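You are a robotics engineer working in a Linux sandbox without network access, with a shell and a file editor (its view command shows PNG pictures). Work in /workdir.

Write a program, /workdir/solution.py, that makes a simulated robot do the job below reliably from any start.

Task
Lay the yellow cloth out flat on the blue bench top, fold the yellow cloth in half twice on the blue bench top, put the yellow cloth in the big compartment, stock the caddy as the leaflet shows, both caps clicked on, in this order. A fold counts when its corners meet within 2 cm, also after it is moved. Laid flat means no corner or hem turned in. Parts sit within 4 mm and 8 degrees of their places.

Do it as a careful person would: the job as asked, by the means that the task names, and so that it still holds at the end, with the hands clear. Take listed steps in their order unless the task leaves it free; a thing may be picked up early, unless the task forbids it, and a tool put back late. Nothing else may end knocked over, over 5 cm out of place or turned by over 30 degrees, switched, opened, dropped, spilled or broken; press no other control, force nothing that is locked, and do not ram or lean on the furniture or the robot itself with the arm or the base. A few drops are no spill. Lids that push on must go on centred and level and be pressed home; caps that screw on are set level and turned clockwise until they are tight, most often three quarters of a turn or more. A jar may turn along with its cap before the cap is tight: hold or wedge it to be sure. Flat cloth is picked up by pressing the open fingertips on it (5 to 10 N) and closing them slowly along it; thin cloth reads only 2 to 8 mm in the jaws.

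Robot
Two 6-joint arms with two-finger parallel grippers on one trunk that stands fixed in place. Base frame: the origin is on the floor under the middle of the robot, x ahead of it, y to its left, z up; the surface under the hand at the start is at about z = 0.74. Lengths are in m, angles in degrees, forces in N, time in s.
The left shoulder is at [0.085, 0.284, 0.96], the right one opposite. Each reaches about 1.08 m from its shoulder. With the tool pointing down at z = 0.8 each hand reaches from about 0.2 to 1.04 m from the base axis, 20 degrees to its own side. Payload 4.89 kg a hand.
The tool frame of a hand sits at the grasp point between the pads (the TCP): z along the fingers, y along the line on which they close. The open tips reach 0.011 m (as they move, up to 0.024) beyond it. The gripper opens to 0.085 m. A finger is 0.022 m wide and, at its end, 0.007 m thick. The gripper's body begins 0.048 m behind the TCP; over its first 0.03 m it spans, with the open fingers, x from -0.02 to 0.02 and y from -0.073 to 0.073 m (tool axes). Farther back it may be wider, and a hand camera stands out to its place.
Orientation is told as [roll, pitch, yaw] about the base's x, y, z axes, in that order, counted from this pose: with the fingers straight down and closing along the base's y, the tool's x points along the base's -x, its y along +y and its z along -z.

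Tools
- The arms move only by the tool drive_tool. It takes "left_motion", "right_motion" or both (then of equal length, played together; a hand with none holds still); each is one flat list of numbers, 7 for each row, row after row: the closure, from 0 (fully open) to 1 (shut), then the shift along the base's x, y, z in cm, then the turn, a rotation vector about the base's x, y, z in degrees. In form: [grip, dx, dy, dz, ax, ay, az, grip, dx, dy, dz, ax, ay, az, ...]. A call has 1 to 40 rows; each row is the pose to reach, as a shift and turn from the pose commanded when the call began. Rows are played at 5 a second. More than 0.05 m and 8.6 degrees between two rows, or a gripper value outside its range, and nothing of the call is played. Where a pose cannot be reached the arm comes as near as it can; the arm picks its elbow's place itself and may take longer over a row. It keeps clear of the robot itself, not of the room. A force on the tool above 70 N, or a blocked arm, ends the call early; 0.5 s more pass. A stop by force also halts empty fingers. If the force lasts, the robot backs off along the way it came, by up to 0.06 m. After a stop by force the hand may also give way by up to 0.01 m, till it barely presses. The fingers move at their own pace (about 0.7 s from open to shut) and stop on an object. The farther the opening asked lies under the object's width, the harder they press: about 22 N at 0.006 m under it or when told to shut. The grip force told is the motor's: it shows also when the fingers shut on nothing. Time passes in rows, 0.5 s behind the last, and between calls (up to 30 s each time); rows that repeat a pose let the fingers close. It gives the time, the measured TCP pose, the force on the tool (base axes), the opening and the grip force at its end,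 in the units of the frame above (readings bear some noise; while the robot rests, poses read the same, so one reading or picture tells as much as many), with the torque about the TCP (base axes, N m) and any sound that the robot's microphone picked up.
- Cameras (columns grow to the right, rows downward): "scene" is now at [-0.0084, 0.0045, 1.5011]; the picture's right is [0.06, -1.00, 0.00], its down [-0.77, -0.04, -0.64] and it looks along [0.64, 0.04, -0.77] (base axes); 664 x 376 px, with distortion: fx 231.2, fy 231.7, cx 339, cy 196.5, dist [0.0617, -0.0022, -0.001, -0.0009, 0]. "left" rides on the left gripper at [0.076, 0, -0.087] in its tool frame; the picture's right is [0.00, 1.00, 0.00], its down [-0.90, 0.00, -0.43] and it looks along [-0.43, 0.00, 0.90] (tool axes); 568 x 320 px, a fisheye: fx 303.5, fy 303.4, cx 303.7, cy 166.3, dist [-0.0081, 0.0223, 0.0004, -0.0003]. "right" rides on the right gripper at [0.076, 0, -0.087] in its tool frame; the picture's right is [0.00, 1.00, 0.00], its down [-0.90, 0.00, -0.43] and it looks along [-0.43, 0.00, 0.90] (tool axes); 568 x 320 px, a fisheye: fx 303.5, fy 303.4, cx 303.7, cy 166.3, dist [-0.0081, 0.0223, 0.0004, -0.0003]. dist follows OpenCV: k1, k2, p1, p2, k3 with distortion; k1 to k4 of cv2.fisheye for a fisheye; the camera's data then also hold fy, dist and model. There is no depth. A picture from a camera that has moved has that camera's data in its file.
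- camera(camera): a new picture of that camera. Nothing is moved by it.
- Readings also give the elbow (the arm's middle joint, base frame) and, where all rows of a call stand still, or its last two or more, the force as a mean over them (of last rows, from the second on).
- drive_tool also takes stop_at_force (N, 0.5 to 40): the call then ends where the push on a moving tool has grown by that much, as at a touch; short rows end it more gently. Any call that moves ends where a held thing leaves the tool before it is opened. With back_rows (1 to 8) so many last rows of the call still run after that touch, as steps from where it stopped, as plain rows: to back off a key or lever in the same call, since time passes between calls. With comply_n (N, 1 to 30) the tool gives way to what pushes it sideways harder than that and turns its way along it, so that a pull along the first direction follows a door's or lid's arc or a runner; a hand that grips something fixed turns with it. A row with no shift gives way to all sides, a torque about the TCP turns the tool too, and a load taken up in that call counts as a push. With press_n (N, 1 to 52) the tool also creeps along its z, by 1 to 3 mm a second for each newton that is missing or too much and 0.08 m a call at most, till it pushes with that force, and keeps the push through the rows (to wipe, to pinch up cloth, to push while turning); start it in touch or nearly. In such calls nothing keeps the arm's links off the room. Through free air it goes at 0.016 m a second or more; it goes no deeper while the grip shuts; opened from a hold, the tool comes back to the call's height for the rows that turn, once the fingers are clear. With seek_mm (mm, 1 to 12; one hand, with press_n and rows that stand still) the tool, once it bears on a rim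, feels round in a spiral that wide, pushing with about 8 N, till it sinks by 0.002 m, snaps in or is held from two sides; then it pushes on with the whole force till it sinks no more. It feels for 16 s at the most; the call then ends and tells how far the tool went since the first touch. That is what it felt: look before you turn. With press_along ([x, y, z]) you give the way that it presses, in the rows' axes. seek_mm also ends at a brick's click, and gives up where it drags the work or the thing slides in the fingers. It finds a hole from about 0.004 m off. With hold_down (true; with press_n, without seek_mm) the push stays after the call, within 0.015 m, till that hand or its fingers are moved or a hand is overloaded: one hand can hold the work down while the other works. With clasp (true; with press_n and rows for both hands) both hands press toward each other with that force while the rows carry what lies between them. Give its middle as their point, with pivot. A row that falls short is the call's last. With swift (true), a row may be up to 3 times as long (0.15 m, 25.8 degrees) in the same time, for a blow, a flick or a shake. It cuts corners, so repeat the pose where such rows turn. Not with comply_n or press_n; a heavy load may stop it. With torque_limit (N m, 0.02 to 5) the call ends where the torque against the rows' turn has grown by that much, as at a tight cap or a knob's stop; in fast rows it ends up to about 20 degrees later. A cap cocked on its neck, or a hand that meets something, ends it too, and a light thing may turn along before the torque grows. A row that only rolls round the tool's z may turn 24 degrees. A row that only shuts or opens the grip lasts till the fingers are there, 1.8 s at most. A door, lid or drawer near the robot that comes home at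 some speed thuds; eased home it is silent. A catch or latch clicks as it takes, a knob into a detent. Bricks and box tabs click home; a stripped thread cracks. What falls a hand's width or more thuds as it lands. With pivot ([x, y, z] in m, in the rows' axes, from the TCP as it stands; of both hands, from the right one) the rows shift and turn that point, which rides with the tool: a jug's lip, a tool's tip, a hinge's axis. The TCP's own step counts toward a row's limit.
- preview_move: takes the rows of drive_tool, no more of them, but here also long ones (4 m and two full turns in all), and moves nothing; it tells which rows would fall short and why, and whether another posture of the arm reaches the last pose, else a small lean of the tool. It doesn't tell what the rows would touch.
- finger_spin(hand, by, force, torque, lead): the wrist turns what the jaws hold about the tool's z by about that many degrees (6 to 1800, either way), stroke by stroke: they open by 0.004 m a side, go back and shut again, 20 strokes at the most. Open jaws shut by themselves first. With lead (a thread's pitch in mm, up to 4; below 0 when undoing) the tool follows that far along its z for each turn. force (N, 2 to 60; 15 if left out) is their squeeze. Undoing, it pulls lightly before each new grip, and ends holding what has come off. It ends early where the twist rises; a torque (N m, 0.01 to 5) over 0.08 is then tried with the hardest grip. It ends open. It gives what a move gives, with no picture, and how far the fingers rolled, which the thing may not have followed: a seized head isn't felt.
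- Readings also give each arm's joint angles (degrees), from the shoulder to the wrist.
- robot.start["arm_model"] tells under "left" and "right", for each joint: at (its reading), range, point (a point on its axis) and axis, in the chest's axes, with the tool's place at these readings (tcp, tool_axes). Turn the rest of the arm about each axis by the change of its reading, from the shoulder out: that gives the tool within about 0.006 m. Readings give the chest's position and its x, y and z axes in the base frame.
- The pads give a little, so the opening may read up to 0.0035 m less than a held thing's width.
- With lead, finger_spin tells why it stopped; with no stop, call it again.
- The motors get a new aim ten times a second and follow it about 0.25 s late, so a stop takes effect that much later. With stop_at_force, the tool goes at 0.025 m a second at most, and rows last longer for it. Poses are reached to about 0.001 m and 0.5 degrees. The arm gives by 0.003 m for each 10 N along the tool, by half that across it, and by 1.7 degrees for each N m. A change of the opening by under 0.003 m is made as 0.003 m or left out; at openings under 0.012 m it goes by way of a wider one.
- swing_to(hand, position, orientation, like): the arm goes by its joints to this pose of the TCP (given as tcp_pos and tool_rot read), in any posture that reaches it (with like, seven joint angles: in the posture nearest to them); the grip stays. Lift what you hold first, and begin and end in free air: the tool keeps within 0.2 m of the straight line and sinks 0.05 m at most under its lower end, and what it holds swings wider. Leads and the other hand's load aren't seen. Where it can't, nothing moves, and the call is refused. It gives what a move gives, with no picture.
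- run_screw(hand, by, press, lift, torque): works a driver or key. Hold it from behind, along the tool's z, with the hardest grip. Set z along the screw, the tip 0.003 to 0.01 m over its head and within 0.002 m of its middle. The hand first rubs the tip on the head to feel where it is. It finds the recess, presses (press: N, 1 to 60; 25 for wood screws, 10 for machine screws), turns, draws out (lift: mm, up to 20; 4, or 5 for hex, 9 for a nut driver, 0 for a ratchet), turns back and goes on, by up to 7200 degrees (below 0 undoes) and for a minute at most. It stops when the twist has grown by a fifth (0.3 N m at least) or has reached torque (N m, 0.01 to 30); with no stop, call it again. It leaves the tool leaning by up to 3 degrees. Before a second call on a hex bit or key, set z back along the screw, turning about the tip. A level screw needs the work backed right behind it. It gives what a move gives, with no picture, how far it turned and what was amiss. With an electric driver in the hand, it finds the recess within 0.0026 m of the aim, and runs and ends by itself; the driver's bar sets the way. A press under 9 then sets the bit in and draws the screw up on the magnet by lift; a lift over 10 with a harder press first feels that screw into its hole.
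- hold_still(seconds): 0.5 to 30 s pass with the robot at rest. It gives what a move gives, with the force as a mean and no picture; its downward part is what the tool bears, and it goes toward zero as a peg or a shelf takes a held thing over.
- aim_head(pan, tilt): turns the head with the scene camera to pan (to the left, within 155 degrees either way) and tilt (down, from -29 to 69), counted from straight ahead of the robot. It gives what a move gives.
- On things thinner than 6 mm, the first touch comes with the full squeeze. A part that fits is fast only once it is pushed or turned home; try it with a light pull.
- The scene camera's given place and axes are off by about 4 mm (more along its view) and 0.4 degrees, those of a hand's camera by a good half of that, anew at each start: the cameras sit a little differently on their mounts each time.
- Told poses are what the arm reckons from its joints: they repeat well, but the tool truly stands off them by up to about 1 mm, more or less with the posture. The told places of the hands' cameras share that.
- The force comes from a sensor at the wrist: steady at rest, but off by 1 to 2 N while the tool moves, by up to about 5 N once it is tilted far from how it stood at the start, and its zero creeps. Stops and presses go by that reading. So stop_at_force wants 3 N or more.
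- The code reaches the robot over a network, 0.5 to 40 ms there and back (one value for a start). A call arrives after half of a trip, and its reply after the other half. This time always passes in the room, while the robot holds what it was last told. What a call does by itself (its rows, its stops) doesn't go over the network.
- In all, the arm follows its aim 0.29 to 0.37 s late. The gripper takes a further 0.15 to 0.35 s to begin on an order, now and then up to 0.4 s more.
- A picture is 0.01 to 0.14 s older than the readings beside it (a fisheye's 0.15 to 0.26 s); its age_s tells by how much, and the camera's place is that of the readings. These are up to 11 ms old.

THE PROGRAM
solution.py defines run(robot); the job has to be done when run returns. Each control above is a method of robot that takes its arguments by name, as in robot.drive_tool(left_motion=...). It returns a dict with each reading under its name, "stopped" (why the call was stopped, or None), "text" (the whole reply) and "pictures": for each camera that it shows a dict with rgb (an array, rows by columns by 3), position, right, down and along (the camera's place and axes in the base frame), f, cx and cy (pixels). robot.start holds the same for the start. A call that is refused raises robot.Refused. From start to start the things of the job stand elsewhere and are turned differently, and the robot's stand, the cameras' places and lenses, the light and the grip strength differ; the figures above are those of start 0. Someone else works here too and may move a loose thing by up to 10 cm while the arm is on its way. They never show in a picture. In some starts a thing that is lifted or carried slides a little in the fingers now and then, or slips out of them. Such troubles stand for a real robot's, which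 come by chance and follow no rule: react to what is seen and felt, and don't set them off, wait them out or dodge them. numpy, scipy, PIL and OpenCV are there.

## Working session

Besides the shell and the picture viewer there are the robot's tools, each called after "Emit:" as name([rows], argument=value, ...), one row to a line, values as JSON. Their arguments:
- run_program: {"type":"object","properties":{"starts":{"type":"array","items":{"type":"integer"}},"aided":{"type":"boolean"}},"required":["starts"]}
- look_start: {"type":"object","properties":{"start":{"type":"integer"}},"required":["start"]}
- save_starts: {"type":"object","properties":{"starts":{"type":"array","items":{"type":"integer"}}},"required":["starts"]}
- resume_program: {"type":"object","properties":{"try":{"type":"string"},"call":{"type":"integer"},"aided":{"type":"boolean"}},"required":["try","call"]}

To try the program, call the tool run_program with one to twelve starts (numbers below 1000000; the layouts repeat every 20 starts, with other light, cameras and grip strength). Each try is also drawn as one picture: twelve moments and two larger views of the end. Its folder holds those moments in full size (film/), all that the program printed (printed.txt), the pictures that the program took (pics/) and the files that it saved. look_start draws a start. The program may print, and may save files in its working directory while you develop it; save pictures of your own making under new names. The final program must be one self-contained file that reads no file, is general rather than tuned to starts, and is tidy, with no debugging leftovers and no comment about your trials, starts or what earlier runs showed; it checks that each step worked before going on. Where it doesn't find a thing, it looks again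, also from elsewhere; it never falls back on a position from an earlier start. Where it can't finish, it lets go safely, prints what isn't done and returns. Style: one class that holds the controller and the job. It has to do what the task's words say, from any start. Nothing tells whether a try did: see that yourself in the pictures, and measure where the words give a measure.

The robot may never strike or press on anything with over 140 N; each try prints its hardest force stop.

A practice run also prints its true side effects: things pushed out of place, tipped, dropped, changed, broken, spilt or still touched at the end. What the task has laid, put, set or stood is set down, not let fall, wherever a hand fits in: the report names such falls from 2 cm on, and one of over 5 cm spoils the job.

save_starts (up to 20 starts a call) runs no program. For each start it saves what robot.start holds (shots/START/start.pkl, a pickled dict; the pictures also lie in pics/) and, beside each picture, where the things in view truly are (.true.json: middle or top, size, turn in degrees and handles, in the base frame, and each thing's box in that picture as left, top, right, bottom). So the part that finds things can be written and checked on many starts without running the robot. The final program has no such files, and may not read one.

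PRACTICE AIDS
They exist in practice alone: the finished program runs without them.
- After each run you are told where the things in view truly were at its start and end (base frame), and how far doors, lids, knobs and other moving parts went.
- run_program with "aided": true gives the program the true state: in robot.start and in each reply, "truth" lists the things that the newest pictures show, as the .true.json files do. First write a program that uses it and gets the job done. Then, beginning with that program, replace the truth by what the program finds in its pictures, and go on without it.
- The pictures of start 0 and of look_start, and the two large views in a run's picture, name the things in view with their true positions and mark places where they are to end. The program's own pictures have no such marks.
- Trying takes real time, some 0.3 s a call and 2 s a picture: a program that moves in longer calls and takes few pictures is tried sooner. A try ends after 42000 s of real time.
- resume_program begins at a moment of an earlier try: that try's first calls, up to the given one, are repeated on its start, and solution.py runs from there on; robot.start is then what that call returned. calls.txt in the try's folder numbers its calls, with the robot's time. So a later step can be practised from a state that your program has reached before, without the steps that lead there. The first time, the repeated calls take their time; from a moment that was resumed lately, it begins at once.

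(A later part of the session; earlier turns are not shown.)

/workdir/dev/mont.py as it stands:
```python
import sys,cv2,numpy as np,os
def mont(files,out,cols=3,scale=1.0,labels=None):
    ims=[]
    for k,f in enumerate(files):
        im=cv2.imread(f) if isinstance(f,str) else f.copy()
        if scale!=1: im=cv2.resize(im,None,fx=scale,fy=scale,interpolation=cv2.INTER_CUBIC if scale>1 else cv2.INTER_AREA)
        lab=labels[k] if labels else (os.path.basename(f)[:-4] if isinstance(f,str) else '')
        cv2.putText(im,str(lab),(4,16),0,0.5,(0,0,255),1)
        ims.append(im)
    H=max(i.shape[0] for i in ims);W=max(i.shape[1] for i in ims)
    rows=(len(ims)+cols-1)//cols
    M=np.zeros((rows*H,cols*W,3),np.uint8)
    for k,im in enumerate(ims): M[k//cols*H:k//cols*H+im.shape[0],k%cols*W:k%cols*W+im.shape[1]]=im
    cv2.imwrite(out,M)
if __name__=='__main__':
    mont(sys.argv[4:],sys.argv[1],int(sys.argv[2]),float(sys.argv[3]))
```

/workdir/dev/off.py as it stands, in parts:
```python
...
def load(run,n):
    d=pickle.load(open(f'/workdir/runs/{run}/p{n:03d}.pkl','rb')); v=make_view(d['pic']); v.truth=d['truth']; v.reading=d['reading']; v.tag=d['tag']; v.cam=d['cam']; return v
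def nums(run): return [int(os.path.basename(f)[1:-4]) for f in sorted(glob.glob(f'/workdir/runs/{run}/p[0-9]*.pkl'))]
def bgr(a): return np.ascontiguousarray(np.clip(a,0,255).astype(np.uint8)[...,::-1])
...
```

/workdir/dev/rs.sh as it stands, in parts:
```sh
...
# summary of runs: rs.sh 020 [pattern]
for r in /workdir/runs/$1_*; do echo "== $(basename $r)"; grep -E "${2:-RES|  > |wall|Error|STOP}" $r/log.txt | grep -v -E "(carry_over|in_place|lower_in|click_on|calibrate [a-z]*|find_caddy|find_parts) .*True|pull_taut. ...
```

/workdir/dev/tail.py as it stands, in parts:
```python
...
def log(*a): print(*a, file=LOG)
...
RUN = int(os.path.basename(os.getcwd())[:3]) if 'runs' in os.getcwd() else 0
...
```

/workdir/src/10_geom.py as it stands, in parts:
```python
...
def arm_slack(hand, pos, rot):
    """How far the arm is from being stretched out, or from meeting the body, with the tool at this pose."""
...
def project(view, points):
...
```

```bash
cd /workdir && for s in 86 87 88 89 90 91; do echo == $s; grep -E 'RES|  > (survey|choose_hold|pinch|shake|released)|wall' runs/040_start$s/log.txt | sed 's/  > //; s/survey_cloth ->/S/; s/choose_hold ->/P/' | grep -v -E "RES True (dust|spray|swab|key|tube|gel)" | cut -c1-150; done
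```

```text
== 86
S 0.22 | [107 203 65 121 66 184] z[1 1 25 1] open 0.21
P c2+45(-99) c3+31(23) near
pinch -> True 3.2 2.3
S 0.60 | [268 361 134 224 253 256] z[1 1 4 4] open 0.60
P c1+31(26) c0+29(-53) far
pinch -> True 4.1 3.2
S 0.77 [288 235 276 238] wavy 9.6 blunt 8.8 | [249 354 284 228 343 229] z[24 1 1 2] open 0.76
P c2+29(-101) c3+28(79) whole near
pinch -> True 10.4 2.3
released [15 75 8] [23 22 3] [285 400 287 268 391 279] z[13 4 8 3] open 0.94
S 0.98 [296 275 294 301] wavy 7.9 blunt 8.0 | [285 408 293 272 398 290] z[13 5 9 1] open 0.97
P c1+37(-91) c0+35(-91) whole far
pinch -> True 2.3 2.3
released [22 33 7] [28 34 7] [281 408 291 289 406 290] z[7 7 8 1] open 0.96
S 1.01 [297 296 290 297] wavy 2.2 blunt 5.0 | [293 414 294 293 412 288] z[6 3 8 1] open 0.98
RES flat [293 414 294 293 412 288] z[6 3 8 1] open 0.98
pinch -> True 2.3 2.3
S 0.52 [148 297 149 303] wavy 2.9 blunt 6.3 | [297 295 5 9 294 292] z[1 1 10 5] open 0.51
RES True [404 -364 1][407 -67 1][406 -69 10][405 -361 5]  max 297
pinch -> True 6.4 9.9
take_by_hem -> RES True 6.4 9.9 [402 -359 1][414 -68 1][408 -93 47][404 -355 5] tips [533 -94 27][421 -92 25]
RES held [400 -255 4][514 -145 15][429 -279 35][402 -261 4]  max 162  tips [430 -158 14][430 -270 14]
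S 0.25 [157 144 152 134] wavy 10.4 blunt 14.7 | [160 35 6 170 163 29] z[3 14 18 3] open 0.25
RES False [400 -255 3][515 -144 14][416 -282 18][402 -261 3]  max 170
wall 1904
== 87
S 0.18 [100 150 83 244] wavy 26.8 blunt 21.2 | [96 234 62 143 70 208] z[1 1 1 27] open 0.19
P c2+29(-88) c0+23(11) near
pinch -> True 2.0 3.9
S 0.41 | [180 340 229 278 59 243] z[9 5 11 6] open 0.41
P c3+32(-9) c0+30(-68) far
pinch -> True 2.5 3.6
S 0.66 | [169 356 232 294 330 292] z[8 1 1 2] open 0.66
P c2+26(-29) c1+28(-102) near
pinch -> True 2.5 2.0
S 0.86 [265 296 256 268] wavy 17.1 blunt 6.3 | [287 403 294 249 381 280] z[8 1 1 4] open 0.85
P c3+37(-90) c0+29(-90) whole far
pinch -> True 2.5 2.5
released [13 9 1] [18 20 1] [283 410 271 298 376 263] z[1 1 1 1] open 0.94
S 0.98 [284 297 286 292] wavy 11.8 blunt 3.2 | [294 419 284 297 405 290] z[1 1 1 1] open 0.97
P c2+34(-92) c1+34(-92) whole near
pinch -> True 2.5 2.0
released [17 20 14] [16 27 1] [291 408 292 279 402 283] z[2 1 14 1] open 0.96
S 1.01 [294 293 300 293] wavy 3.5 blunt 7.0 | [292 418 292 294 410 293] z[2 1 3 1] open 0.99
RES flat [292 418 292 294 410 293] z[2 1 3 1] open 0.99
pinch -> True 2.5 2.5
S 0.52 [302 148 298 149] wavy 1.8 blunt 5.4 | [6 297 292 292 287 7] z[6 7 16 11] open 0.50
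RES True [464 -460 6][461 -455 7][465 -163 16][464 -168 11]  max 297
pinch -> True 6.4 2.0
take_by_hem -> RES True 6.4 2.0 [463 -457 6][460 -452 7][468 -189 49][469 -189 28] tips [587 -188 26][475 -189 24]
RES held [438 -363 2][455 -377 1][470 -373 40][470 -374 19]  max 51  tips [470 -254 14][470 -366 14]
S 0.26 [154 153 152 140] wavy 6.7 blunt 11.2 | [21 19 23 17 3 15] z[2 1 15 4] open 0.26
RES True [439 -363 2][455 -377 1][446 -375 15][456 -378 4]  max 23
pinch -> True 2.8 85.1
S 0.29 [157 163 169 149] wavy 12.7 blunt 19.2 | [17 27 25 15 10 6] z[10 9 22 16] open 0.27
RES True [711 98 10][719 113 9][725 118 22][724 118 16]  max 27
wall 2864
== 88
S 0.26 | [120 199 129 118 62 179] z[1 1 7 1] open 0.25
P c2+39(-59) c3+28(55) near
pinch -> True 4.5 2.5
S 0.68 [232 267 238 232] wavy 13.8 blunt 13.7 | [249 375 250 204 293 251] z[1 3 5 8] open 0.67
P c1+56(-142) c0+29(-43) far
pinch -> True 2.7 2.7
S 0.72 [237 273 208 291] wavy 3.7 blunt 7.0 | [225 339 281 240 318 179] z[17 3 1 9] open 0.71
P c2+30(-88) c3+29(92) whole near
pinch -> True 5.5 2.0
released [21 -25 1] [21 20 11] [225 343 293 267 342 174] z[6 2 1 11] open 0.77
S 0.80 [238 291 230 295] wavy 3.0 blunt 2.1 | [224 348 295 273 347 180] z[6 2 1 9] open 0.79
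P c2+49(-1) c1+9(-1) whole far
pinch -> True 4.5 9.2
released [-27 28 4] [14 -8 1] [226 348 293 255 332 181] z[6 1 4 10] open 0.78
S 0.81 [292 236 298 236] wavy 2.2 blunt 4.1 | [225 345 291 258 333 178] z[6 1 1 10] open 0.80
P c3+32(-88) c0+32(-88) whole near
pinch -> True 2.5 2.5
released [15 29 3] [17 27 2] [254 409 290 267 361 283] z[2 26 1 3] open 0.92
S 0.99 [295 295 298 289] wavy 11.4 blunt 28.8 | [265 417 288 267 368 294] z[5 26 1 5] open 1.00
P c2+31(-91) c1+29(-91) whole far
pinch -> True 2.5 3.2
released [13 24 1] [23 26 24] [277 405 297 267 387 281] z[5 24 1 5] open 0.93
S 0.98 [297 292 293 286] wavy 5.5 blunt 15.7 | [281 397 296 270 391 270] z[5 28 1 5] open 0.96
P c3+34(-89) c0+30(-89) whole near
pinch -> True 2.5 2.5
released [23 27 6] [16 23 1] [270 407 286 280 387 289] z[1 29 3 6] open 0.93
S 0.97 [295 273 296 291] wavy 9.9 blunt 15.0 | [279 409 281 278 390 294] z[1 29 3 5] open 0.94
P c2+33(-91) c1+13(-91) whole far
pinch -> True 2.5 2.5
released [13 28 1] [19 2 31] [272 405 292 272 383 282] z[5 31 1 5] open 0.94
S 0.98 [299 289 295 289] wavy 10.6 blunt 18.5 | [272 404 293 272 383 280] z[5 28 1 5] open 0.98
P c3+33(-84) c0+28(-84) whole near
pinch -> True 2.5 2.5
released [18 25 5] [21 22 6] [273 409 285 281 384 285] z[6 28 1 5] open 0.94
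S 1.00 [287 297 292 299] wavy 8.9 blunt 13.8 | [279 417 292 281 391 293] z[4 28 1 5] open 0.99
P c2+35(-91) c1+13(-91) whole far
pinch -> True 2.5 2.7
released [12 28 1] [16 2 30] [269 407 295 272 381 282] z[6 30 1 5] open 0.94
S 1.01 [296 291 298 295] wavy 4.1 blunt 8.0 | [286 416 294 286 403 294] z[6 22 1 5] open 1.00
RES flat [286 416 294 286 403 294] z[6 22 1 5] open 1.00
pinch -> True 2.5 3.2
S 0.51 [300 146 298 149] wavy 2.1 blunt 4.7 | [6 297 294 294 291 8] z[7 2 3 10] open 0.51
RES True [457 -460 7][456 -457 2][456 -163 3][457 -166 10]  max 297
pinch -> True 5.5 4.7
take_by_hem -> RES True 5.5 4.7 [455 -456 8][455 -453 4][458 -193 24][471 -196 51] tips [583 -194 24][471 -194 25]
RES held [454 -396 1][451 -388 7][464 -386 15][465 -367 40]  max 50  tips [466 -258 14][466 -370 14]
S 0.26 [145 154 145 161] wavy 6.6 blunt 13.6 | [7 15 33 8 29 24] z[5 3 5 26] open 0.26
RES True [455 -395 5][451 -389 3][448 -382 5][441 -374 26]  max 33
pinch -> False 25.5 85.3
S 0.26 [145 154 145 161] wavy 6.0 blunt 13.3 | [7 15 33 8 29 24] z[5 3 5 26] open 0.26
pinch -> False 25.5 85.3
S 0.26 [145 154 145 160] wavy 6.8 blunt 13.0 | [7 15 33 8 29 24] z[5 3 5 26] open 0.26
pinch -> False 26.0 85.3
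S 0.26 [145 154 145 161] wavy 6.0 blunt 13.4 | [7 15 33 8 29 24] z[5 3 5 26] open 0.26
pinch -> False 26.0 85.3
S 0.26 [145 154 145 161] wavy 6.6 blunt 13.2 | [7 15 33 8 29 24] z[5 3 5 26] open 0.26
RES False [455 -395 5][451 -389 3][448 -382 5][441 -374 26]  max 33
wall 3271
== 89
S 0.26 [145 143 127 272] wavy 23.9 blunt 22.9 | [106 237 104 150 55 201] z[1 1 2 1] open 0.26
P c2+32(-81) c3+32(59) far
pinch -> True 2.5 1.5
S 0.73 [287 250 215 253] wavy 11.3 blunt 13.5 | [288 367 235 229 365 279] z[1 1 1 22] open 0.74
P c1+29(-87) c0+36(-87) whole near
pinch -> True 2.5 2.5
released [10 26 1] [21 34 4] [294 412 283 279 397 290] z[4 1 4 22] open 0.93
S 0.96 [291 288 289 288] wavy 4.9 blunt 6.8 | [288 412 287 285 401 289] z[2 2 4 21] open 0.96
RES flat [288 412 287 285 401 289] z[2 2 4 21] open 0.96
pinch -> True 2.5 2.5
S 0.50 [294 146 292 145] wavy 2.0 blunt 4.4 | [291 292 6 4 296 297] z[4 3 1 1] open 0.51
RES True [468 -465 4][467 -174 3][464 -173 1][470 -470 1]  max 297
pinch -> True 5.9 3.7
take_by_hem -> RES True 5.9 3.7 [465 -461 4][468 -206 29][469 -205 24][467 -466 1] tips [593 -205 26][485 -206 26]
RES held [459 -396 1][472 -393 17][471 -391 11][454 -393 9]  max 21  tips [474 -268 14][474 -376 14]
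S 0.24 [146 151 137 145] wavy 2.8 blunt 5.1 | [11 14 8 4 3 6] z[1 5 3 3] open 0.25
RES True [459 -396 1][450 -391 5][447 -390 3][452 -393 3]  max 14
pinch -> False 26.4 85.3
S 0.24 [146 150 137 145] wavy 2.7 blunt 5.2 | [11 14 8 4 3 6] z[1 5 3 3] open 0.25
pinch -> False 26.4 85.3
S 0.24 [146 150 137 145] wavy 2.4 blunt 5.3 | [11 14 8 4 3 6] z[1 5 3 3] open 0.25
pinch -> False 26.4 85.3
S 0.24 [146 151 136 145] wavy 2.4 blunt 5.4 | [11 14 8 4 3 6] z[1 5 3 3] open 0.25
pinch -> False 26.4 85.3
S 0.24 [145 151 137 145] wavy 2.6 blunt 4.8 | [11 14 8 4 3 6] z[1 5 3 3] open 0.25
RES False [459 -396 1][450 -391 5][447 -390 3][452 -393 3]  max 14
wall 1550
== 90
S 0.26 [146 150 119 289] wavy 24.1 blunt 27.9 | [116 254 117 155 51 197] z[1 1 1 1] open 0.26
P c2+31(-87) c3+30(67) far
pinch -> True 2.9 9.7
S 0.87 [291 257 253 305] wavy 7.3 blunt 9.9 | [297 389 281 233 389 289] z[5 1 4 1] open 0.86
P c1+27(-97) c0+31(83) whole near
pinch -> True 2.4 2.4
released [9 18 1] [25 20 9] [287 409 280 276 394 294] z[9 1 3 1] open 0.92
S 0.98 [295 293 292 281] wavy 8.9 blunt 2.8 | [292 420 293 295 409 293] z[1 1 3 1] open 0.97
P c2+35(-90) c3+32(-90) whole far
pinch -> True 2.4 2.4
released [19 29 2] [12 29 1] [295 412 279 287 403 292] z[1 1 2 1] open 0.96
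S 0.98 [296 299 290 278] wavy 3.1 blunt 6.7 | [295 414 294 296 408 278] z[1 1 4 1] open 0.97
P c1+34(-89) c0+32(-89) whole near
pinch -> True 2.4 2.4
released [15 29 2] [26 22 1] [287 404 270 282 396 292] z[1 2 12 1] open 0.93
S 1.00 [293 294 292 297] wavy 1.3 blunt 4.8 | [294 418 293 294 409 288] z[1 1 12 1] open 0.99
RES flat [294 418 293 294 409 288] z[1 1 12 1] open 0.99
pinch -> True 2.4 2.4
S 0.51 [300 147 298 148] wavy 1.3 blunt 4.6 | [295 299 6 4 289 293] z[5 3 1 3] open 0.53
RES True [401 -364 5][399 -69 3][399 -65 1][401 -358 3]  max 299
pinch -> True 7.3 7.7
take_by_hem -> RES True 7.3 7.7 [399 -361 5][401 -91 35][405 -89 21][399 -355 3] tips [527 -96 26][416 -96 25]
RES held [416 -302 1][429 -286 15][417 -274 7][418 -298 3]  max 29  tips [430 -159 14][430 -269 14]
S 0.26 [165 140 151 149] wavy 5.1 blunt 11.6 | [22 24 5 12 19 20] z[2 13 3 3] open 0.26
RES False [416 -302 2][408 -285 13][410 -279 3][418 -297 3]  max 24
wall 1839
== 91
S 0.28 [172 129 131 292] wavy 25.6 blunt 23.7 | [106 247 116 158 66 213] z[1 1 1 1] open 0.28
P c0+50(-55) c3+30(64) near
pinch -> True 7.8 1.9
S 0.32 [78 166 285 216] wavy 23.1 blunt 24.2 | [72 244 129 181 67 179] z[3 2 1 1] open 0.33
P c0+29(-46) c2+30(32) far
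pinch -> False 44.8 44.8
S 0.32 [77 167 285 218] wavy 22.9 blunt 24.2 | [72 244 129 181 67 179] z[3 2 1 1] open 0.33
P c0+30(-47) c2+30(32) far
pinch -> True 5.9 3.0
S 0.32 | [97 250 138 196 40 180] z[2 1 9 1] open 0.33
pinch -> True 85.1 3.0
shake_out -> None
S 0.30 | [130 305 161 179 40 164] z[1 1 3 1] open 0.30
P c2+33(26) c0+35(47) near
pinch -> True 3.0 8.1
S 0.35 | [122 304 135 232 32 257] z[1 3 2 1] open 0.37
P c3+12(-56) c0+34(56) far
pinch -> True 3.7 3.7
S 0.69 [291 178 293 229] wavy 8.8 blunt 5.3 | [266 334 164 217 329 280] z[8 1 1 3] open 0.68
P c2+23(-57) c1+37(51) near
pinch -> True 3.3 3.3
S 0.70 [224 272 210 290] wavy 4.9 blunt 9.2 | [236 337 133 225 275 272] z[1 1 10 1] open 0.69
P c3+6(38) c0+37(136) far
pinch -> True 2.2 3.7
S 0.69 [289 175 280 249] wavy 20.0 blunt 11.8 | [285 323 107 185 299 270] z[1 1 7 6] open 0.68
P c2+29(-49) c1+42(44) near
pinch -> True 3.3 3.7
S 0.67 [277 216 269 214] wavy 11.3 blunt 18.0 | [280 326 118 167 283 263] z[1 2 13 10] open 0.66
P c3+1(29) c0+40(133) far
pinch -> True 3.7 3.3
S 0.58 [266 147 291 217] wavy 7.2 blunt 8.1 | [261 290 98 146 293 271] z[1 2 1 21] open 0.58
P c2+28(-44) c1+38(45) near
pinch -> True 3.3 3.3
wall 3006
```

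```bash
cd /workdir && sed -n 1,200p dev/jaw.py; grep -n "camera" runs/040_start80/log.txt | tail -8
```

```text
# jaw.py RUN [first] : enlarged crops round the fingertips, right hand in the top row
exec(open('/workdir/dev/off.py').read())
run=os.path.basename(glob.glob(f'/workdir/runs/{sys.argv[1]}*')[0]); first=int(sys.argv[2]); last=int(sys.argv[3]) if len(sys.argv)>3 else 999; rows={'right':[],'left':[]}; Z=1.7
for n in nums(run):
    if n<first or n>last: continue
    v=load(run,n); r=v.reading; h=v.cam
    if h=="scene": continue
    pos=np.array(r[h+'_tcp_pos']); rot=Rotation.from_euler('xyz',r[h+'_tool_rot'],degrees=True)
    c=project(v,(pos+rot.apply([-0.011,0,-.012]))[None])[0]
    im=cv2.getRectSubPix(bgr(v.rgb),(150,120),(float(c[0]),float(c[1]))); im=cv2.resize(im,None,fx=Z,fy=Z,interpolation=cv2.INTER_CUBIC)
    cv2.putText(im,f'{h[0]}{n} g{1000*r[h+"_finger_gap"]:.1f}',(2,12),0,.45,(255,255,255),1); rows[h].append(im)
ims=[];
for h in rows: ims+=rows[h]+[rows[h][0]*0]*(-len(rows[h])%5) if rows[h] else []
cv2.imwrite('/workdir/tmp/a.png',np.vstack([np.hstack(ims[i:i+5]) for i in range(0,len(ims),5)]))
130:#99 camera right view_cloth<survey_cloth
132:#101 camera right view_cloth<survey_cloth
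138:#105 camera left pinch<take_by_hem
140:#106 camera right pinch<take_by_hem
146:#109 camera right draw<fold_again
147:#110 camera left draw<fold_again
160:#119 camera right view_cloth<survey_cloth
162:#121 camera right view_cloth<survey_cloth
```

```bash
cd /workdir && cat > dev/jaw2.py <<'E'
# jaw2.py RUN tag1 tag2 : hand pictures whose tag holds these words, one row a start
exec(open('/workdir/dev/off.py').read())
rows=[]; Z=float(os.environ.get('Z',1.3)); W,H=int(os.environ.get('W',230)),int(os.environ.get('H',150))
for d in sorted(glob.glob(f'/workdir/runs/{sys.argv[1]}_*')):
    run=os.path.basename(d); row=[]
    if os.environ.get('ONLY') and run.split('start')[1] not in os.environ['ONLY'].split(): continue
    ns=[int(l.split()[0][1:]) for l in open(d+'/log.txt') if ' camera ' in l and any(t in l for t in sys.argv[2:])]
    for n in ns:
        v=load(run,n); r=v.reading; h=v.cam
        pos=np.array(r[h+'_tcp_pos']); rot=Rotation.from_euler('xyz',r[h+'_tool_rot'],degrees=True)
        c=project(v,(pos+rot.apply([-0.011,0,-.012]))[None])[0]
        im=cv2.getRectSubPix(bgr(v.rgb),(W,H),(float(c[0]),float(c[1])-15)); im=cv2.resize(im,None,fx=Z,fy=Z,interpolation=cv2.INTER_CUBIC)
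        cv2.putText(im,f'{run[9:]} {h[0]}{n} g{1000*r[h+"_finger_gap"]:.1f}',(2,12),0,.45,(255,255,255),1); row.append(im)
    if row: rows.append(row)
M=max(map(len,rows)); cv2.imwrite('/workdir/tmp/a.png',np.vstack([np.hstack(r+[r[0]*0]*(M-len(r))) for r in rows]))
E
ONLY="80 81 82 86 83 89" python3 dev/jaw2.py 040 'take_by_hem' 'draw<'
```

```text
(no output)
```

View /workdir/tmp/a.png

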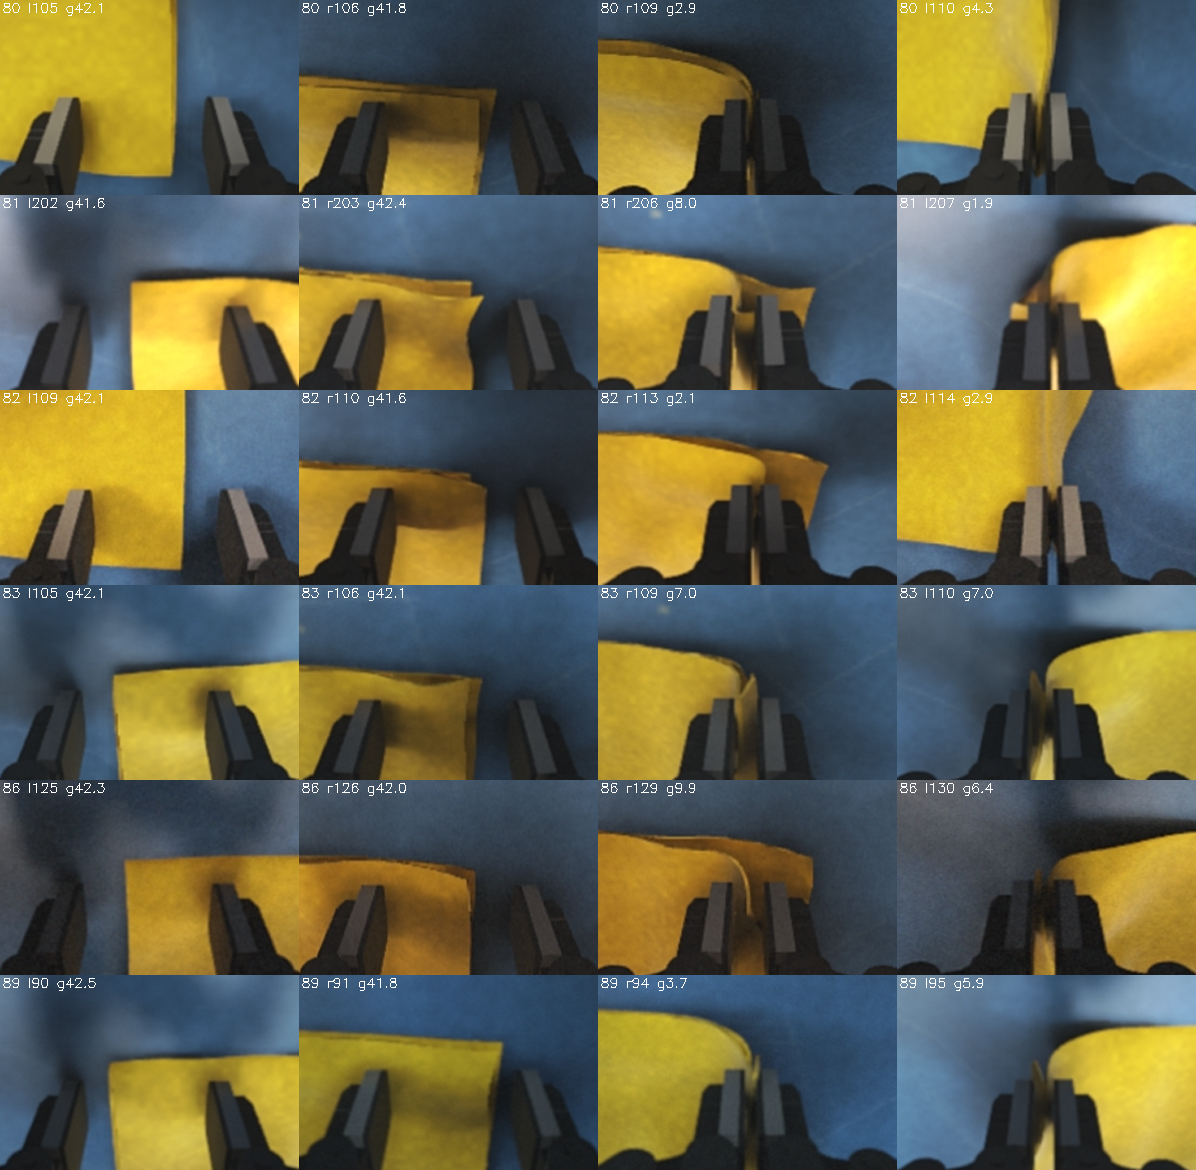

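```bash
cd /workdir
grep -n "pinch<stow\|has_moved" runs/040_start89/log.txt | tail -8 | cut -c1-260; grep -n -B3 "RES flat" runs/040_start{89,80,82,83,90}/log.txt | grep camera; python3 - <<'E'
exec(open('/workdir/dev/off.py').read())
ims=[]
for s,ns in ((89,None),(80,None),(83,None),(82,None)):
    run=f'040_start{s}'; L=[l for l in open(f'runs/{run}/log.txt')]
    k=[i for i,l in enumerate(L) if 'RES flat' in l][0]; n=[int(l.split()[0][1:]) for l in L[:k] if 'camera right' in l][-1]
    a=bgr(load(run,n).rgb); b=bgr(load(run,nums(run)[0]).rgb); b=cv2.resize(b,(565,320)); ims.append(np.hstack([a,b]))
cv2.imwrite('tmp/a.png',np.vstack(ims))
E
```

```text
146:#108 t255.0 pinch<stow L[0.5940 -0.3222 0.8476][-8 -6 -90] F[0.6 0.0 0.3] T[0.02 0.09 0.03] g26.4/0  left hand out of reach, approached as far as the arm can: row 18 (row 18: joint 3 at its end (1 is at the shoulder); short by 0.005 m and 1.0 degrees)
153:#115 t264.4 pinch<stow L[0.5930 -0.3212 0.8433][-8 -5 -90] F[0.3 0.4 1.1] T[-0.03 0.04 0.03] g26.4/0  left hand out of reach, approached as far as the arm can: row 10 (row 10: joint 3 at its end (1 is at the shoulder); short by 0.028 m and 4.0 degrees)
162:#121 t279.2 pinch<stow L[0.5938 -0.3226 0.8481][-8 -6 -91] F[0.2 0.4 0.5] T[-0.02 0.02 0.02] g26.4/0  left hand out of reach, approached as far as the arm can: row 18 (row 18: joint 3 at its end (1 is at the shoulder); short by 0.005 m and 1.0 degrees)
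169:#128 t288.6 pinch<stow L[0.5927 -0.3219 0.8434][-8 -5 -90] F[0.3 0.0 0.9] T[0.04 0.04 0.01] g26.4/0  left hand out of reach, approached as far as the arm can: row 10 (row 10: joint 3 at its end (1 is at the shoulder); short by 0.028 m and 4.0 degrees)
178:#134 t303.7 pinch<stow L[0.5928 -0.3213 0.8424][-8 -5 -90] F[0.4 0.0 0.7] T[0.04 0.06 0.01] g26.4/0  left hand out of reach, approached as far as the arm can: row 19 (row 19: joint 3 at its end (1 is at the shoulder); short by 0.028 m and 4.0 degrees)
185:#141 t313.1 pinch<stow L[0.5925 -0.3216 0.8434][-8 -5 -90] F[0.3 0.1 0.7] T[0.03 0.03 0.01] g26.4/0  left hand out of reach, approached as far as the arm can: row 10 (row 10: joint 3 at its end (1 is at the shoulder); short by 0.028 m and 4.0 degrees)
194:#147 t328.1 pinch<stow L[0.5920 -0.3219 0.8429][-8 -5 -90] F[0.9 0.3 0.7] T[0.00 0.12 0.02] g26.4/0  left hand out of reach, approached as far as the arm can: row 19 (row 19: joint 3 at its end (1 is at the shoulder); short by 0.028 m and 4.0 degrees)
201:#154 t337.5 pinch<stow L[0.5923 -0.3215 0.8431][-8 -5 -90] F[0.6 -0.4 1.0] T[0.11 0.07 0.01] g26.4/0  left hand out of reach, approached as far as the arm can: row 10 (row 10: joint 3 at its end (1 is at the shoulder); short by 0.028 m and 4.0 degrees)
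runs/040_start89/log.txt-89-#70 camera right view_cloth<survey_cloth
runs/040_start80/log.txt-109-#85 camera right view_cloth<survey_cloth
runs/040_start82/log.txt-114-#89 camera right view_cloth<survey_cloth
runs/040_start83/log.txt-109-#85 camera right view_cloth<survey_cloth
runs/040_start90/log.txt-139-#108 camera right view_cloth<survey_cloth
```

View /workdir/tmp/a.png

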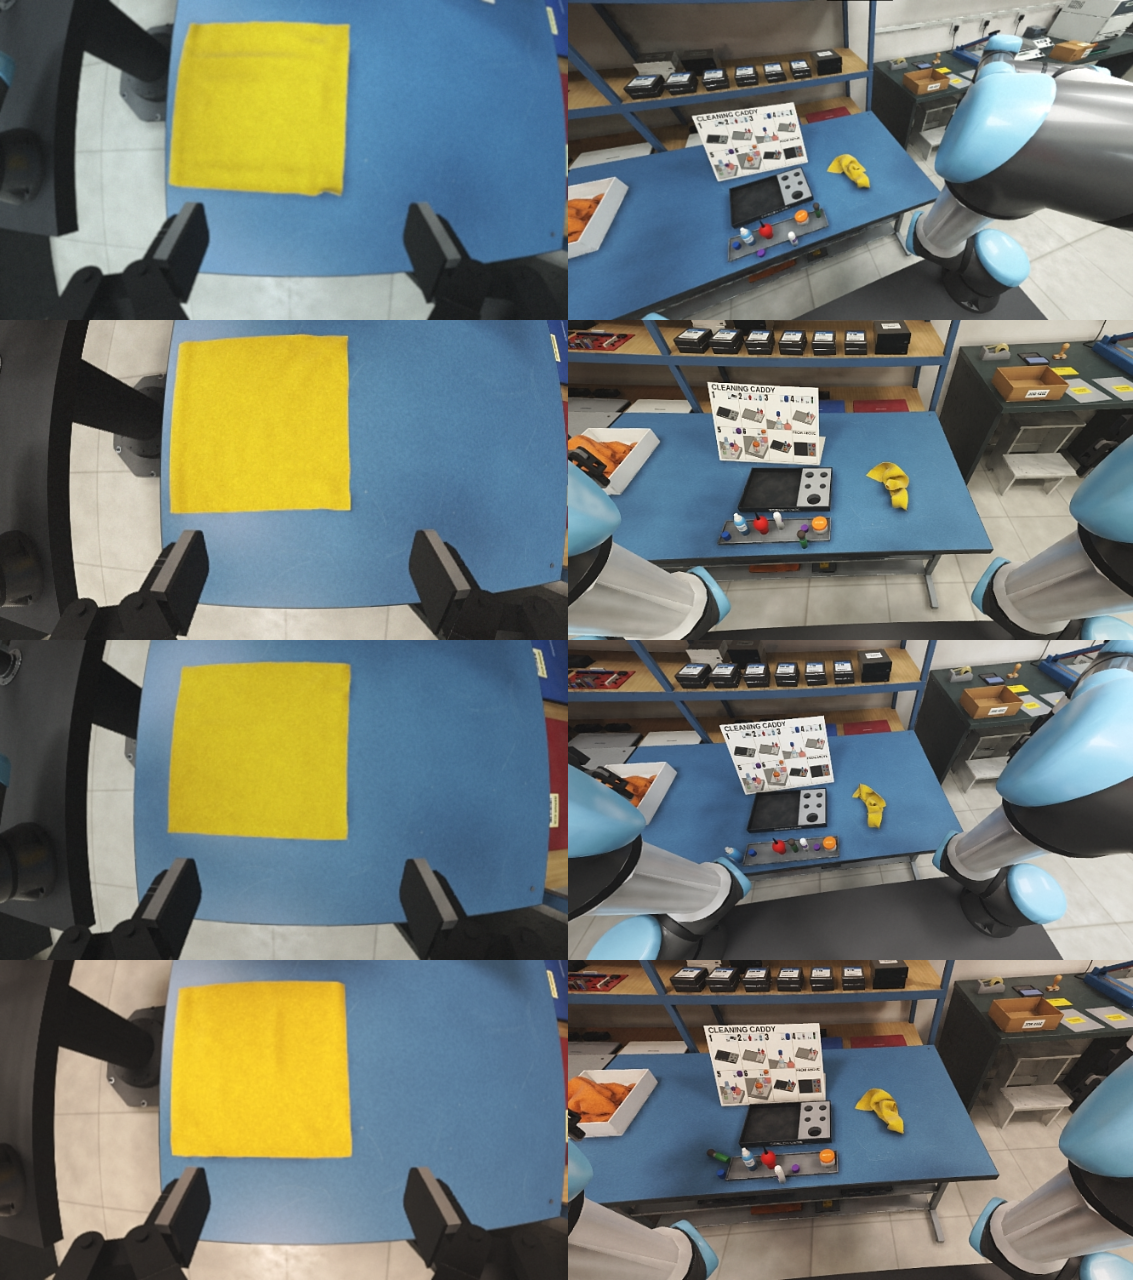

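```bash
cd /workdir && sed -n 143,153p runs/040_start89/log.txt | cut -c1-200; grep -h "out of reach" runs/040_*/log.txt | grep -v "pinch<stow" | cut -c1-290 | head -20; grep -h "pinch<lay_flat" runs/040_start81/log.txt | sed -n 11,22p | cut -c1-330; python3 - <<'E'
exec(open('/workdir/dev/off.py').read())
R=lambda *a:Rotation.from_euler('xyz',a,degrees=True)
print(arm_slack('left',np.array([0.5938,-0.3226,0.8481]),R(-8,-6,-91)), arm_slack('left',np.array([0.5927,-0.3219,0.8434]),R(-8,-5,-90)))
for d in sorted(glob.glob('shots/*')):
    import json
    t=json.load(open(glob.glob(d+'/pics/*scene*.true.json')[0])); t=t if isinstance(t,list) else t.get('things',t)
    b=[x for x in t if x['name']=='blue bench top'][0]; print(d[6:],b['top'],b.get('size'),end='; ')
E
```

```text
  > survey_cloth -> 0.24 [146 151 137 145] wavy 2.8 blunt 5.1 | [11 14 8 4 3 6] z[1 5 3 3] open 0.25
RES True [459 -396 1][450 -391 5][447 -390 3][452 -393 3]  max 14
#107 t250.7 park<stow R[0.4195 -0.6008 1.0494][0 0 0] F[0.1 0.3 0.3] T[-0.03 0.01 0.00] g85.3/0 
#108 t255.0 pinch<stow L[0.5940 -0.3222 0.8476][-8 -6 -90] F[0.6 0.0 0.3] T[0.02 0.09 0.03] g26.4/0  left hand out of reach, approached as far as the arm can: row 18 (row 18: joint 3 at its end (1 is 
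#109 t256.0 draw_back<pinch L[0.5906 -0.3024 0.8690][-8 -6 -90] F[0.8 -0.6 -0.3] T[0.10 0.13 -0.02] g26.4/0 
#110 t256.9 draw_back<pinch L[0.5904 -0.3025 0.9004][-8 -6 -90] F[0.0 -0.1 -0.4] T[0.04 0.01 0.00] g26.4/0 
#111 t258.4 draw_back<pinch L[0.5635 -0.1545 0.9010][-8 -6 -90] F[0.3 -0.2 0.2] T[0.07 0.04 0.02] g26.4/0 
#112 t259.3 draw_back<pinch R[0.4239 -0.5817 1.0696][0 0 0] F[-0.4 -0.2 0.7] T[0.04 -0.05 0.00] g85.3/0 
#113 t260.2 draw_back<pinch R[0.4231 -0.5812 1.0495][0 0 0] F[0.1 -0.5 0.4] T[0.07 0.01 0.01] g85.3/0 
#114 t261.7 draw_back<pinch R[0.4569 -0.4338 1.0499][-0 0 0] F[0.0 0.0 0.5] T[0.00 -0.01 0.01] g85.3/0 
#115 t264.4 pinch<stow L[0.5930 -0.3212 0.8433][-8 -5 -90] F[0.3 0.4 1.1] T[-0.03 0.04 0.03] g26.4/0  left hand out of reach, approached as far as the arm can: row 10 (row 10: joint 3 at its end (1 is
#68 t158.2 pinch<lay_flat L[0.3861 -0.4226 0.8324][-1 -0 5] F[-0.7 -0.7 -0.5] T[0.07 -0.07 -0.01] g40.3/0 R[0.6129 -0.3987 0.8144][-0 0 5] F[-0.1 0.4 0.1] T[-0.05 0.00 0.00] g40.3/0  left hand out of reach, approached as far as the arm can: row 19 (row 19: the arm would meet the other arm;
#75 t166.0 pinch<lay_flat L[0.3960 -0.3131 0.8997][-1 -0 5] F[0.5 0.3 -0.4] T[-0.05 0.04 -0.01] g40.3/0  left hand out of reach, approached as far as the arm can: row 4 (row 4: the arm would meet the other arm; short by 0.025 m and 0.0 degrees)
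#80 t177.3 pinch<lay_flat L[0.3867 -0.4226 0.8385][-1 -0 5] F[0.1 -0.3 -0.8] T[0.02 0.02 0.00] g40.3/0 R[0.6124 -0.3974 0.8146][0 0 5] F[0.4 0.2 0.0] T[-0.03 0.07 0.00] g40.0/0  left hand out of reach, approached as far as the arm can: row 19 (row 19: the arm would meet the other arm; shor
#87 t185.1 pinch<lay_flat L[0.3964 -0.3141 0.9006][-1 -0 5] F[-0.4 -0.2 -0.7] T[0.02 0.00 0.00] g40.3/0  left hand out of reach, approached as far as the arm can: row 4 (row 4: the arm would meet the other arm; short by 0.024 m and 0.0 degrees)
#92 t195.3 pinch<lay_flat L[0.4069 -0.2118 0.9079][-0 0 1] F[0.2 -0.9 -0.3] T[0.12 0.06 -0.01] g39.7/0 R[0.5999 -0.2406 0.9080][-0 1 -3] F[0.2 0.0 0.1] T[-0.02 0.02 0.00] g40.0/0  left hand out of reach, approached as far as the arm can: row 13 (row 13: the arm would meet the other arm; sh
#100 t206.5 pinch<lay_flat R[0.6023 -0.2308 0.8692][0 -0 1] F[-0.1 0.0 -0.2] T[0.00 0.00 -0.01] g40.0/0  right hand out of reach, approached as far as the arm can: row 9 (row 9: the arm would meet the other arm; short by 0.026 m and 0.0 degrees)
#101 t207.3 view_cloth<survey_cloth L[0.4054 -0.2331 0.8143][0 -0 2] F[-0.1 -1.0 -0.1] T[0.14 -0.02 -0.02] g39.7/0 R[0.6009 -0.2309 0.8795][0 -0 1] F[0.3 0.2 -0.3] T[-0.03 0.05 -0.03] g40.0/0  left hand out of reach, approached as far as the arm can: row 1 (row 1: the arm would meet the ot
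#102 t208.6 draw_back<view_cloth L[0.4058 -0.2280 0.8196][0 -0 2] F[-0.1 -0.8 0.0] T[0.11 -0.02 0.00] g85.1/0  left hand out of reach, approached as far as the arm can: row 1 (row 1: the arm would meet the other arm; short by 0.023 m and 0.0 degrees)
#103 t209.4 draw_back<view_cloth L[0.4059 -0.2280 0.8196][0 -0 2] F[-0.2 -0.4 -0.2] T[0.06 -0.02 0.00] g85.1/0  left hand out of reach, approached as far as the arm can: row 1 (row 1: the arm would meet the other arm; short by 0.027 m and 0.0 degrees)
#40 t77.5 swing_cloth<spread_out L[0.6417 -0.2155 0.8986][0 -20 25] F[-0.2 -0.4 0.2] T[0.06 0.00 0.01] g2.3/29 R[0.7534 -0.2142 0.9182][-0 -6 124] F[0.0 0.0 -0.6] T[0.03 -0.01 0.02] g3.6/8  left hand out of reach, approached as far as the arm can: row 5 (row 5: the arm would meet the other
#51 t111.5 pinch<lay_flat L[0.3988 -0.2087 0.8952][-0 0 -46] F[0.3 0.8 0.2] T[-0.13 0.06 0.00] g44.8/0 R[0.5855 -0.2581 0.8709][-0 0 32] F[0.0 0.1 0.4] T[-0.01 -0.02 0.01] g44.8/0  left hand out of reach, approached as far as the arm can: row 20 (row 20: the arm would meet the other arm; s
#59 t123.5 pinch<lay_flat R[0.5853 -0.2575 0.8288][0 -0 32] F[-0.2 0.3 0.2] T[-0.04 -0.02 0.03] g44.8/0  right hand out of reach, approached as far as the arm can: row 10 (row 10: the arm would meet the other arm; short by 0.014 m and 0.0 degrees)
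#60 t124.3 view_cloth<survey_cloth L[0.3987 -0.2107 0.8245][0 -0 -46] F[-0.5 0.1 -0.3] T[-0.03 -0.04 -0.02] g44.8/0 R[0.5850 -0.2573 0.8520][0 -0 32] F[0.1 0.4 -0.7] T[-0.05 0.02 -0.02] g44.8/0  left hand out of reach, approached as far as the arm can: row 1 (row 1: the arm would meet the 
#78 t160.4 swing_cloth<spread_out L[0.4102 -0.2157 0.7949][0 0 -47] F[0.3 0.1 -0.4] T[-0.02 0.06 -0.04] g5.9/14 R[0.5781 -0.2560 0.7869][0 6 31] F[0.5 0.5 -0.4] T[-0.07 0.07 -0.01] g3.0/9 STOP stopped in row 1 (left hand): the arm was blocked (hand on the other arm); the commanded p left h
#79 t161.0 swing_cloth<spread_out L[0.4102 -0.2157 0.7949][0 0 -47] F[0.3 0.0 -0.2] T[-0.01 0.06 -0.04] g5.9/14 R[0.5781 -0.2560 0.7868][0 6 31] F[0.6 0.7 -0.3] T[-0.09 0.09 0.00] g3.0/9 STOP stopped in row 1 (left hand): the arm was blocked (hand on the other arm); the commanded p left ha
#68 t158.2 pinch<lay_flat L[0.3861 -0.4226 0.8324][-1 -0 5] F[-0.7 -0.7 -0.5] T[0.07 -0.07 -0.01] g40.3/0 R[0.6129 -0.3987 0.8144][-0 0 5] F[-0.1 0.4 0.1] T[-0.05 0.00 0.00] g40.3/0  left hand out of reach, approached as far as the arm can: row 19 (row 19: the arm would meet the other arm; short by 0.018 m and 1.0 degrees)
#75 t166.0 pinch<lay_flat L[0.3960 -0.3131 0.8997][-1 -0 5] F[0.5 0.3 -0.4] T[-0.05 0.04 -0.01] g40.3/0  left hand out of reach, approached as far as the arm can: row 4 (row 4: the arm would meet the other arm; short by 0.025 m and 0.0 degrees)
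#80 t177.3 pinch<lay_flat L[0.3867 -0.4226 0.8385][-1 -0 5] F[0.1 -0.3 -0.8] T[0.02 0.02 0.00] g40.3/0 R[0.6124 -0.3974 0.8146][0 0 5] F[0.4 0.2 0.0] T[-0.03 0.07 0.00] g40.0/0  left hand out of reach, approached as far as the arm can: row 19 (row 19: the arm would meet the other arm; short by 0.025 m and 1.0 degrees)
#87 t185.1 pinch<lay_flat L[0.3964 -0.3141 0.9006][-1 -0 5] F[-0.4 -0.2 -0.7] T[0.02 0.00 0.00] g40.3/0  left hand out of reach, approached as far as the arm can: row 4 (row 4: the arm would meet the other arm; short by 0.024 m and 0.0 degrees)
#92 t195.3 pinch<lay_flat L[0.4069 -0.2118 0.9079][-0 0 1] F[0.2 -0.9 -0.3] T[0.12 0.06 -0.01] g39.7/0 R[0.5999 -0.2406 0.9080][-0 1 -3] F[0.2 0.0 0.1] T[-0.02 0.02 0.00] g40.0/0  left hand out of reach, approached as far as the arm can: row 13 (row 13: the arm would meet the other arm; short by 0.022 m and 0.0 degrees) right ha
#99 t204.1 pinch<lay_flat L[0.4054 -0.2330 0.8142][0 -0 2] F[0.0 -0.2 0.2] T[0.04 0.00 -0.01] g39.7/0 
#100 t206.5 pinch<lay_flat R[0.6023 -0.2308 0.8692][0 -0 1] F[-0.1 0.0 -0.2] T[0.00 0.00 -0.01] g40.0/0  right hand out of reach, approached as far as the arm can: row 9 (row 9: the arm would meet the other arm; short by 0.026 m and 0.0 degrees)
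#113 t228.4 pinch<lay_flat L[0.3863 -0.2355 0.8145][-0 -0 -54] F[0.2 -0.4 -0.5] T[0.06 0.03 -0.01] g45.1/0 R[0.6171 -0.2208 0.8134][0 0 13] F[-0.2 -0.3 0.0] T[0.05 -0.02 -0.01] g60.5/0 
#114 t229.4 pinch<lay_flat L[0.3863 -0.2355 0.7795][-0 -0 -54] F[-0.4 -0.5 -0.6] T[0.06 -0.04 0.00] g45.1/0 R[0.6176 -0.2207 0.7786][0 0 13] F[0.0 0.2 -0.4] T[-0.02 0.00 0.00] g60.5/0 
#115 t230.6 pinch<lay_flat L[0.3860 -0.2355 0.7682][-0 0 -54] F[-0.2 -0.3 0.0] T[0.06 -0.02 -0.01] g45.1/0 R[0.6176 -0.2207 0.7679][0 0 13] F[0.1 -0.1 0.1] T[0.02 0.03 -0.01] g60.5/0 
#116 t237.6 pinch<lay_flat L[0.3986 -0.2361 0.7667][-0 -0 -54] F[-0.5 -0.6 6.4] T[-0.02 -0.02 -0.01] g4.0/6 R[0.6053 -0.2210 0.7640][0 0 13] F[-0.9 -0.6 6.0] T[0.01 -0.04 0.00] g4.0/20 
#117 t238.8 pinch<lay_flat L[0.3984 -0.2347 0.7873][-0 0 -54] F[0.1 -0.7 -1.1] T[0.07 0.03 -0.01] g4.0/6 R[0.6056 -0.2213 0.7867][0 0 13] F[0.3 0.0 -0.5] T[-0.01 0.05 -0.02] g4.0/20 
0.0008489201988264305 5.700642520145571e-05
0 [0.78, 0.32, 0.74] [1.54, 0.78]; 1 [0.68, 0.17, 0.74] [1.54, 0.78]; 10 [0.68, 0.27, 0.74] [1.54, 0.78]; 11 [0.73, 0.22, 0.74] [1.54, 0.78]; 12 [0.73, 0.17, 0.74] [1.54, 0.78]; 13 [0.78, 0.32, 0.74] [1.54, 0.78]; 14 [0.78, 0.17, 0.74] [1.54, 0.78]; 15 [0.83, 0.22, 0.74] [1.54, 0.78]; 16 [0.73, 0.37, 0.74] [1.54, 0.78]; 17 [0.68, 0.27, 0.74] [1.54, 0.78]; 18 [0.78, 0.27, 0.74] [1.54, 0.78]; 19 [0.73, 0.32, 0.74] [1.54, 0.78]; 2 [0.83, 0.27, 0.74] [1.54, 0.78]; 3 [0.68, 0.27, 0.74] [1.54, 0.78]; 4 [0.73, 0.17, 0.74] [1.54, 0.78]; 5 [0.83, 0.32, 0.74] [1.54, 0.78]; 6 [0.73, 0.27, 0.74] [1.54, 0.78]; 7 [0.78, 0.17, 0.74] [1.54, 0.78]; 8 [0.78, 0.17, 0.74] [1.54, 0.78]; 9 [0.78, 0.17, 0.74] [1.54, 0.78]; 
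```

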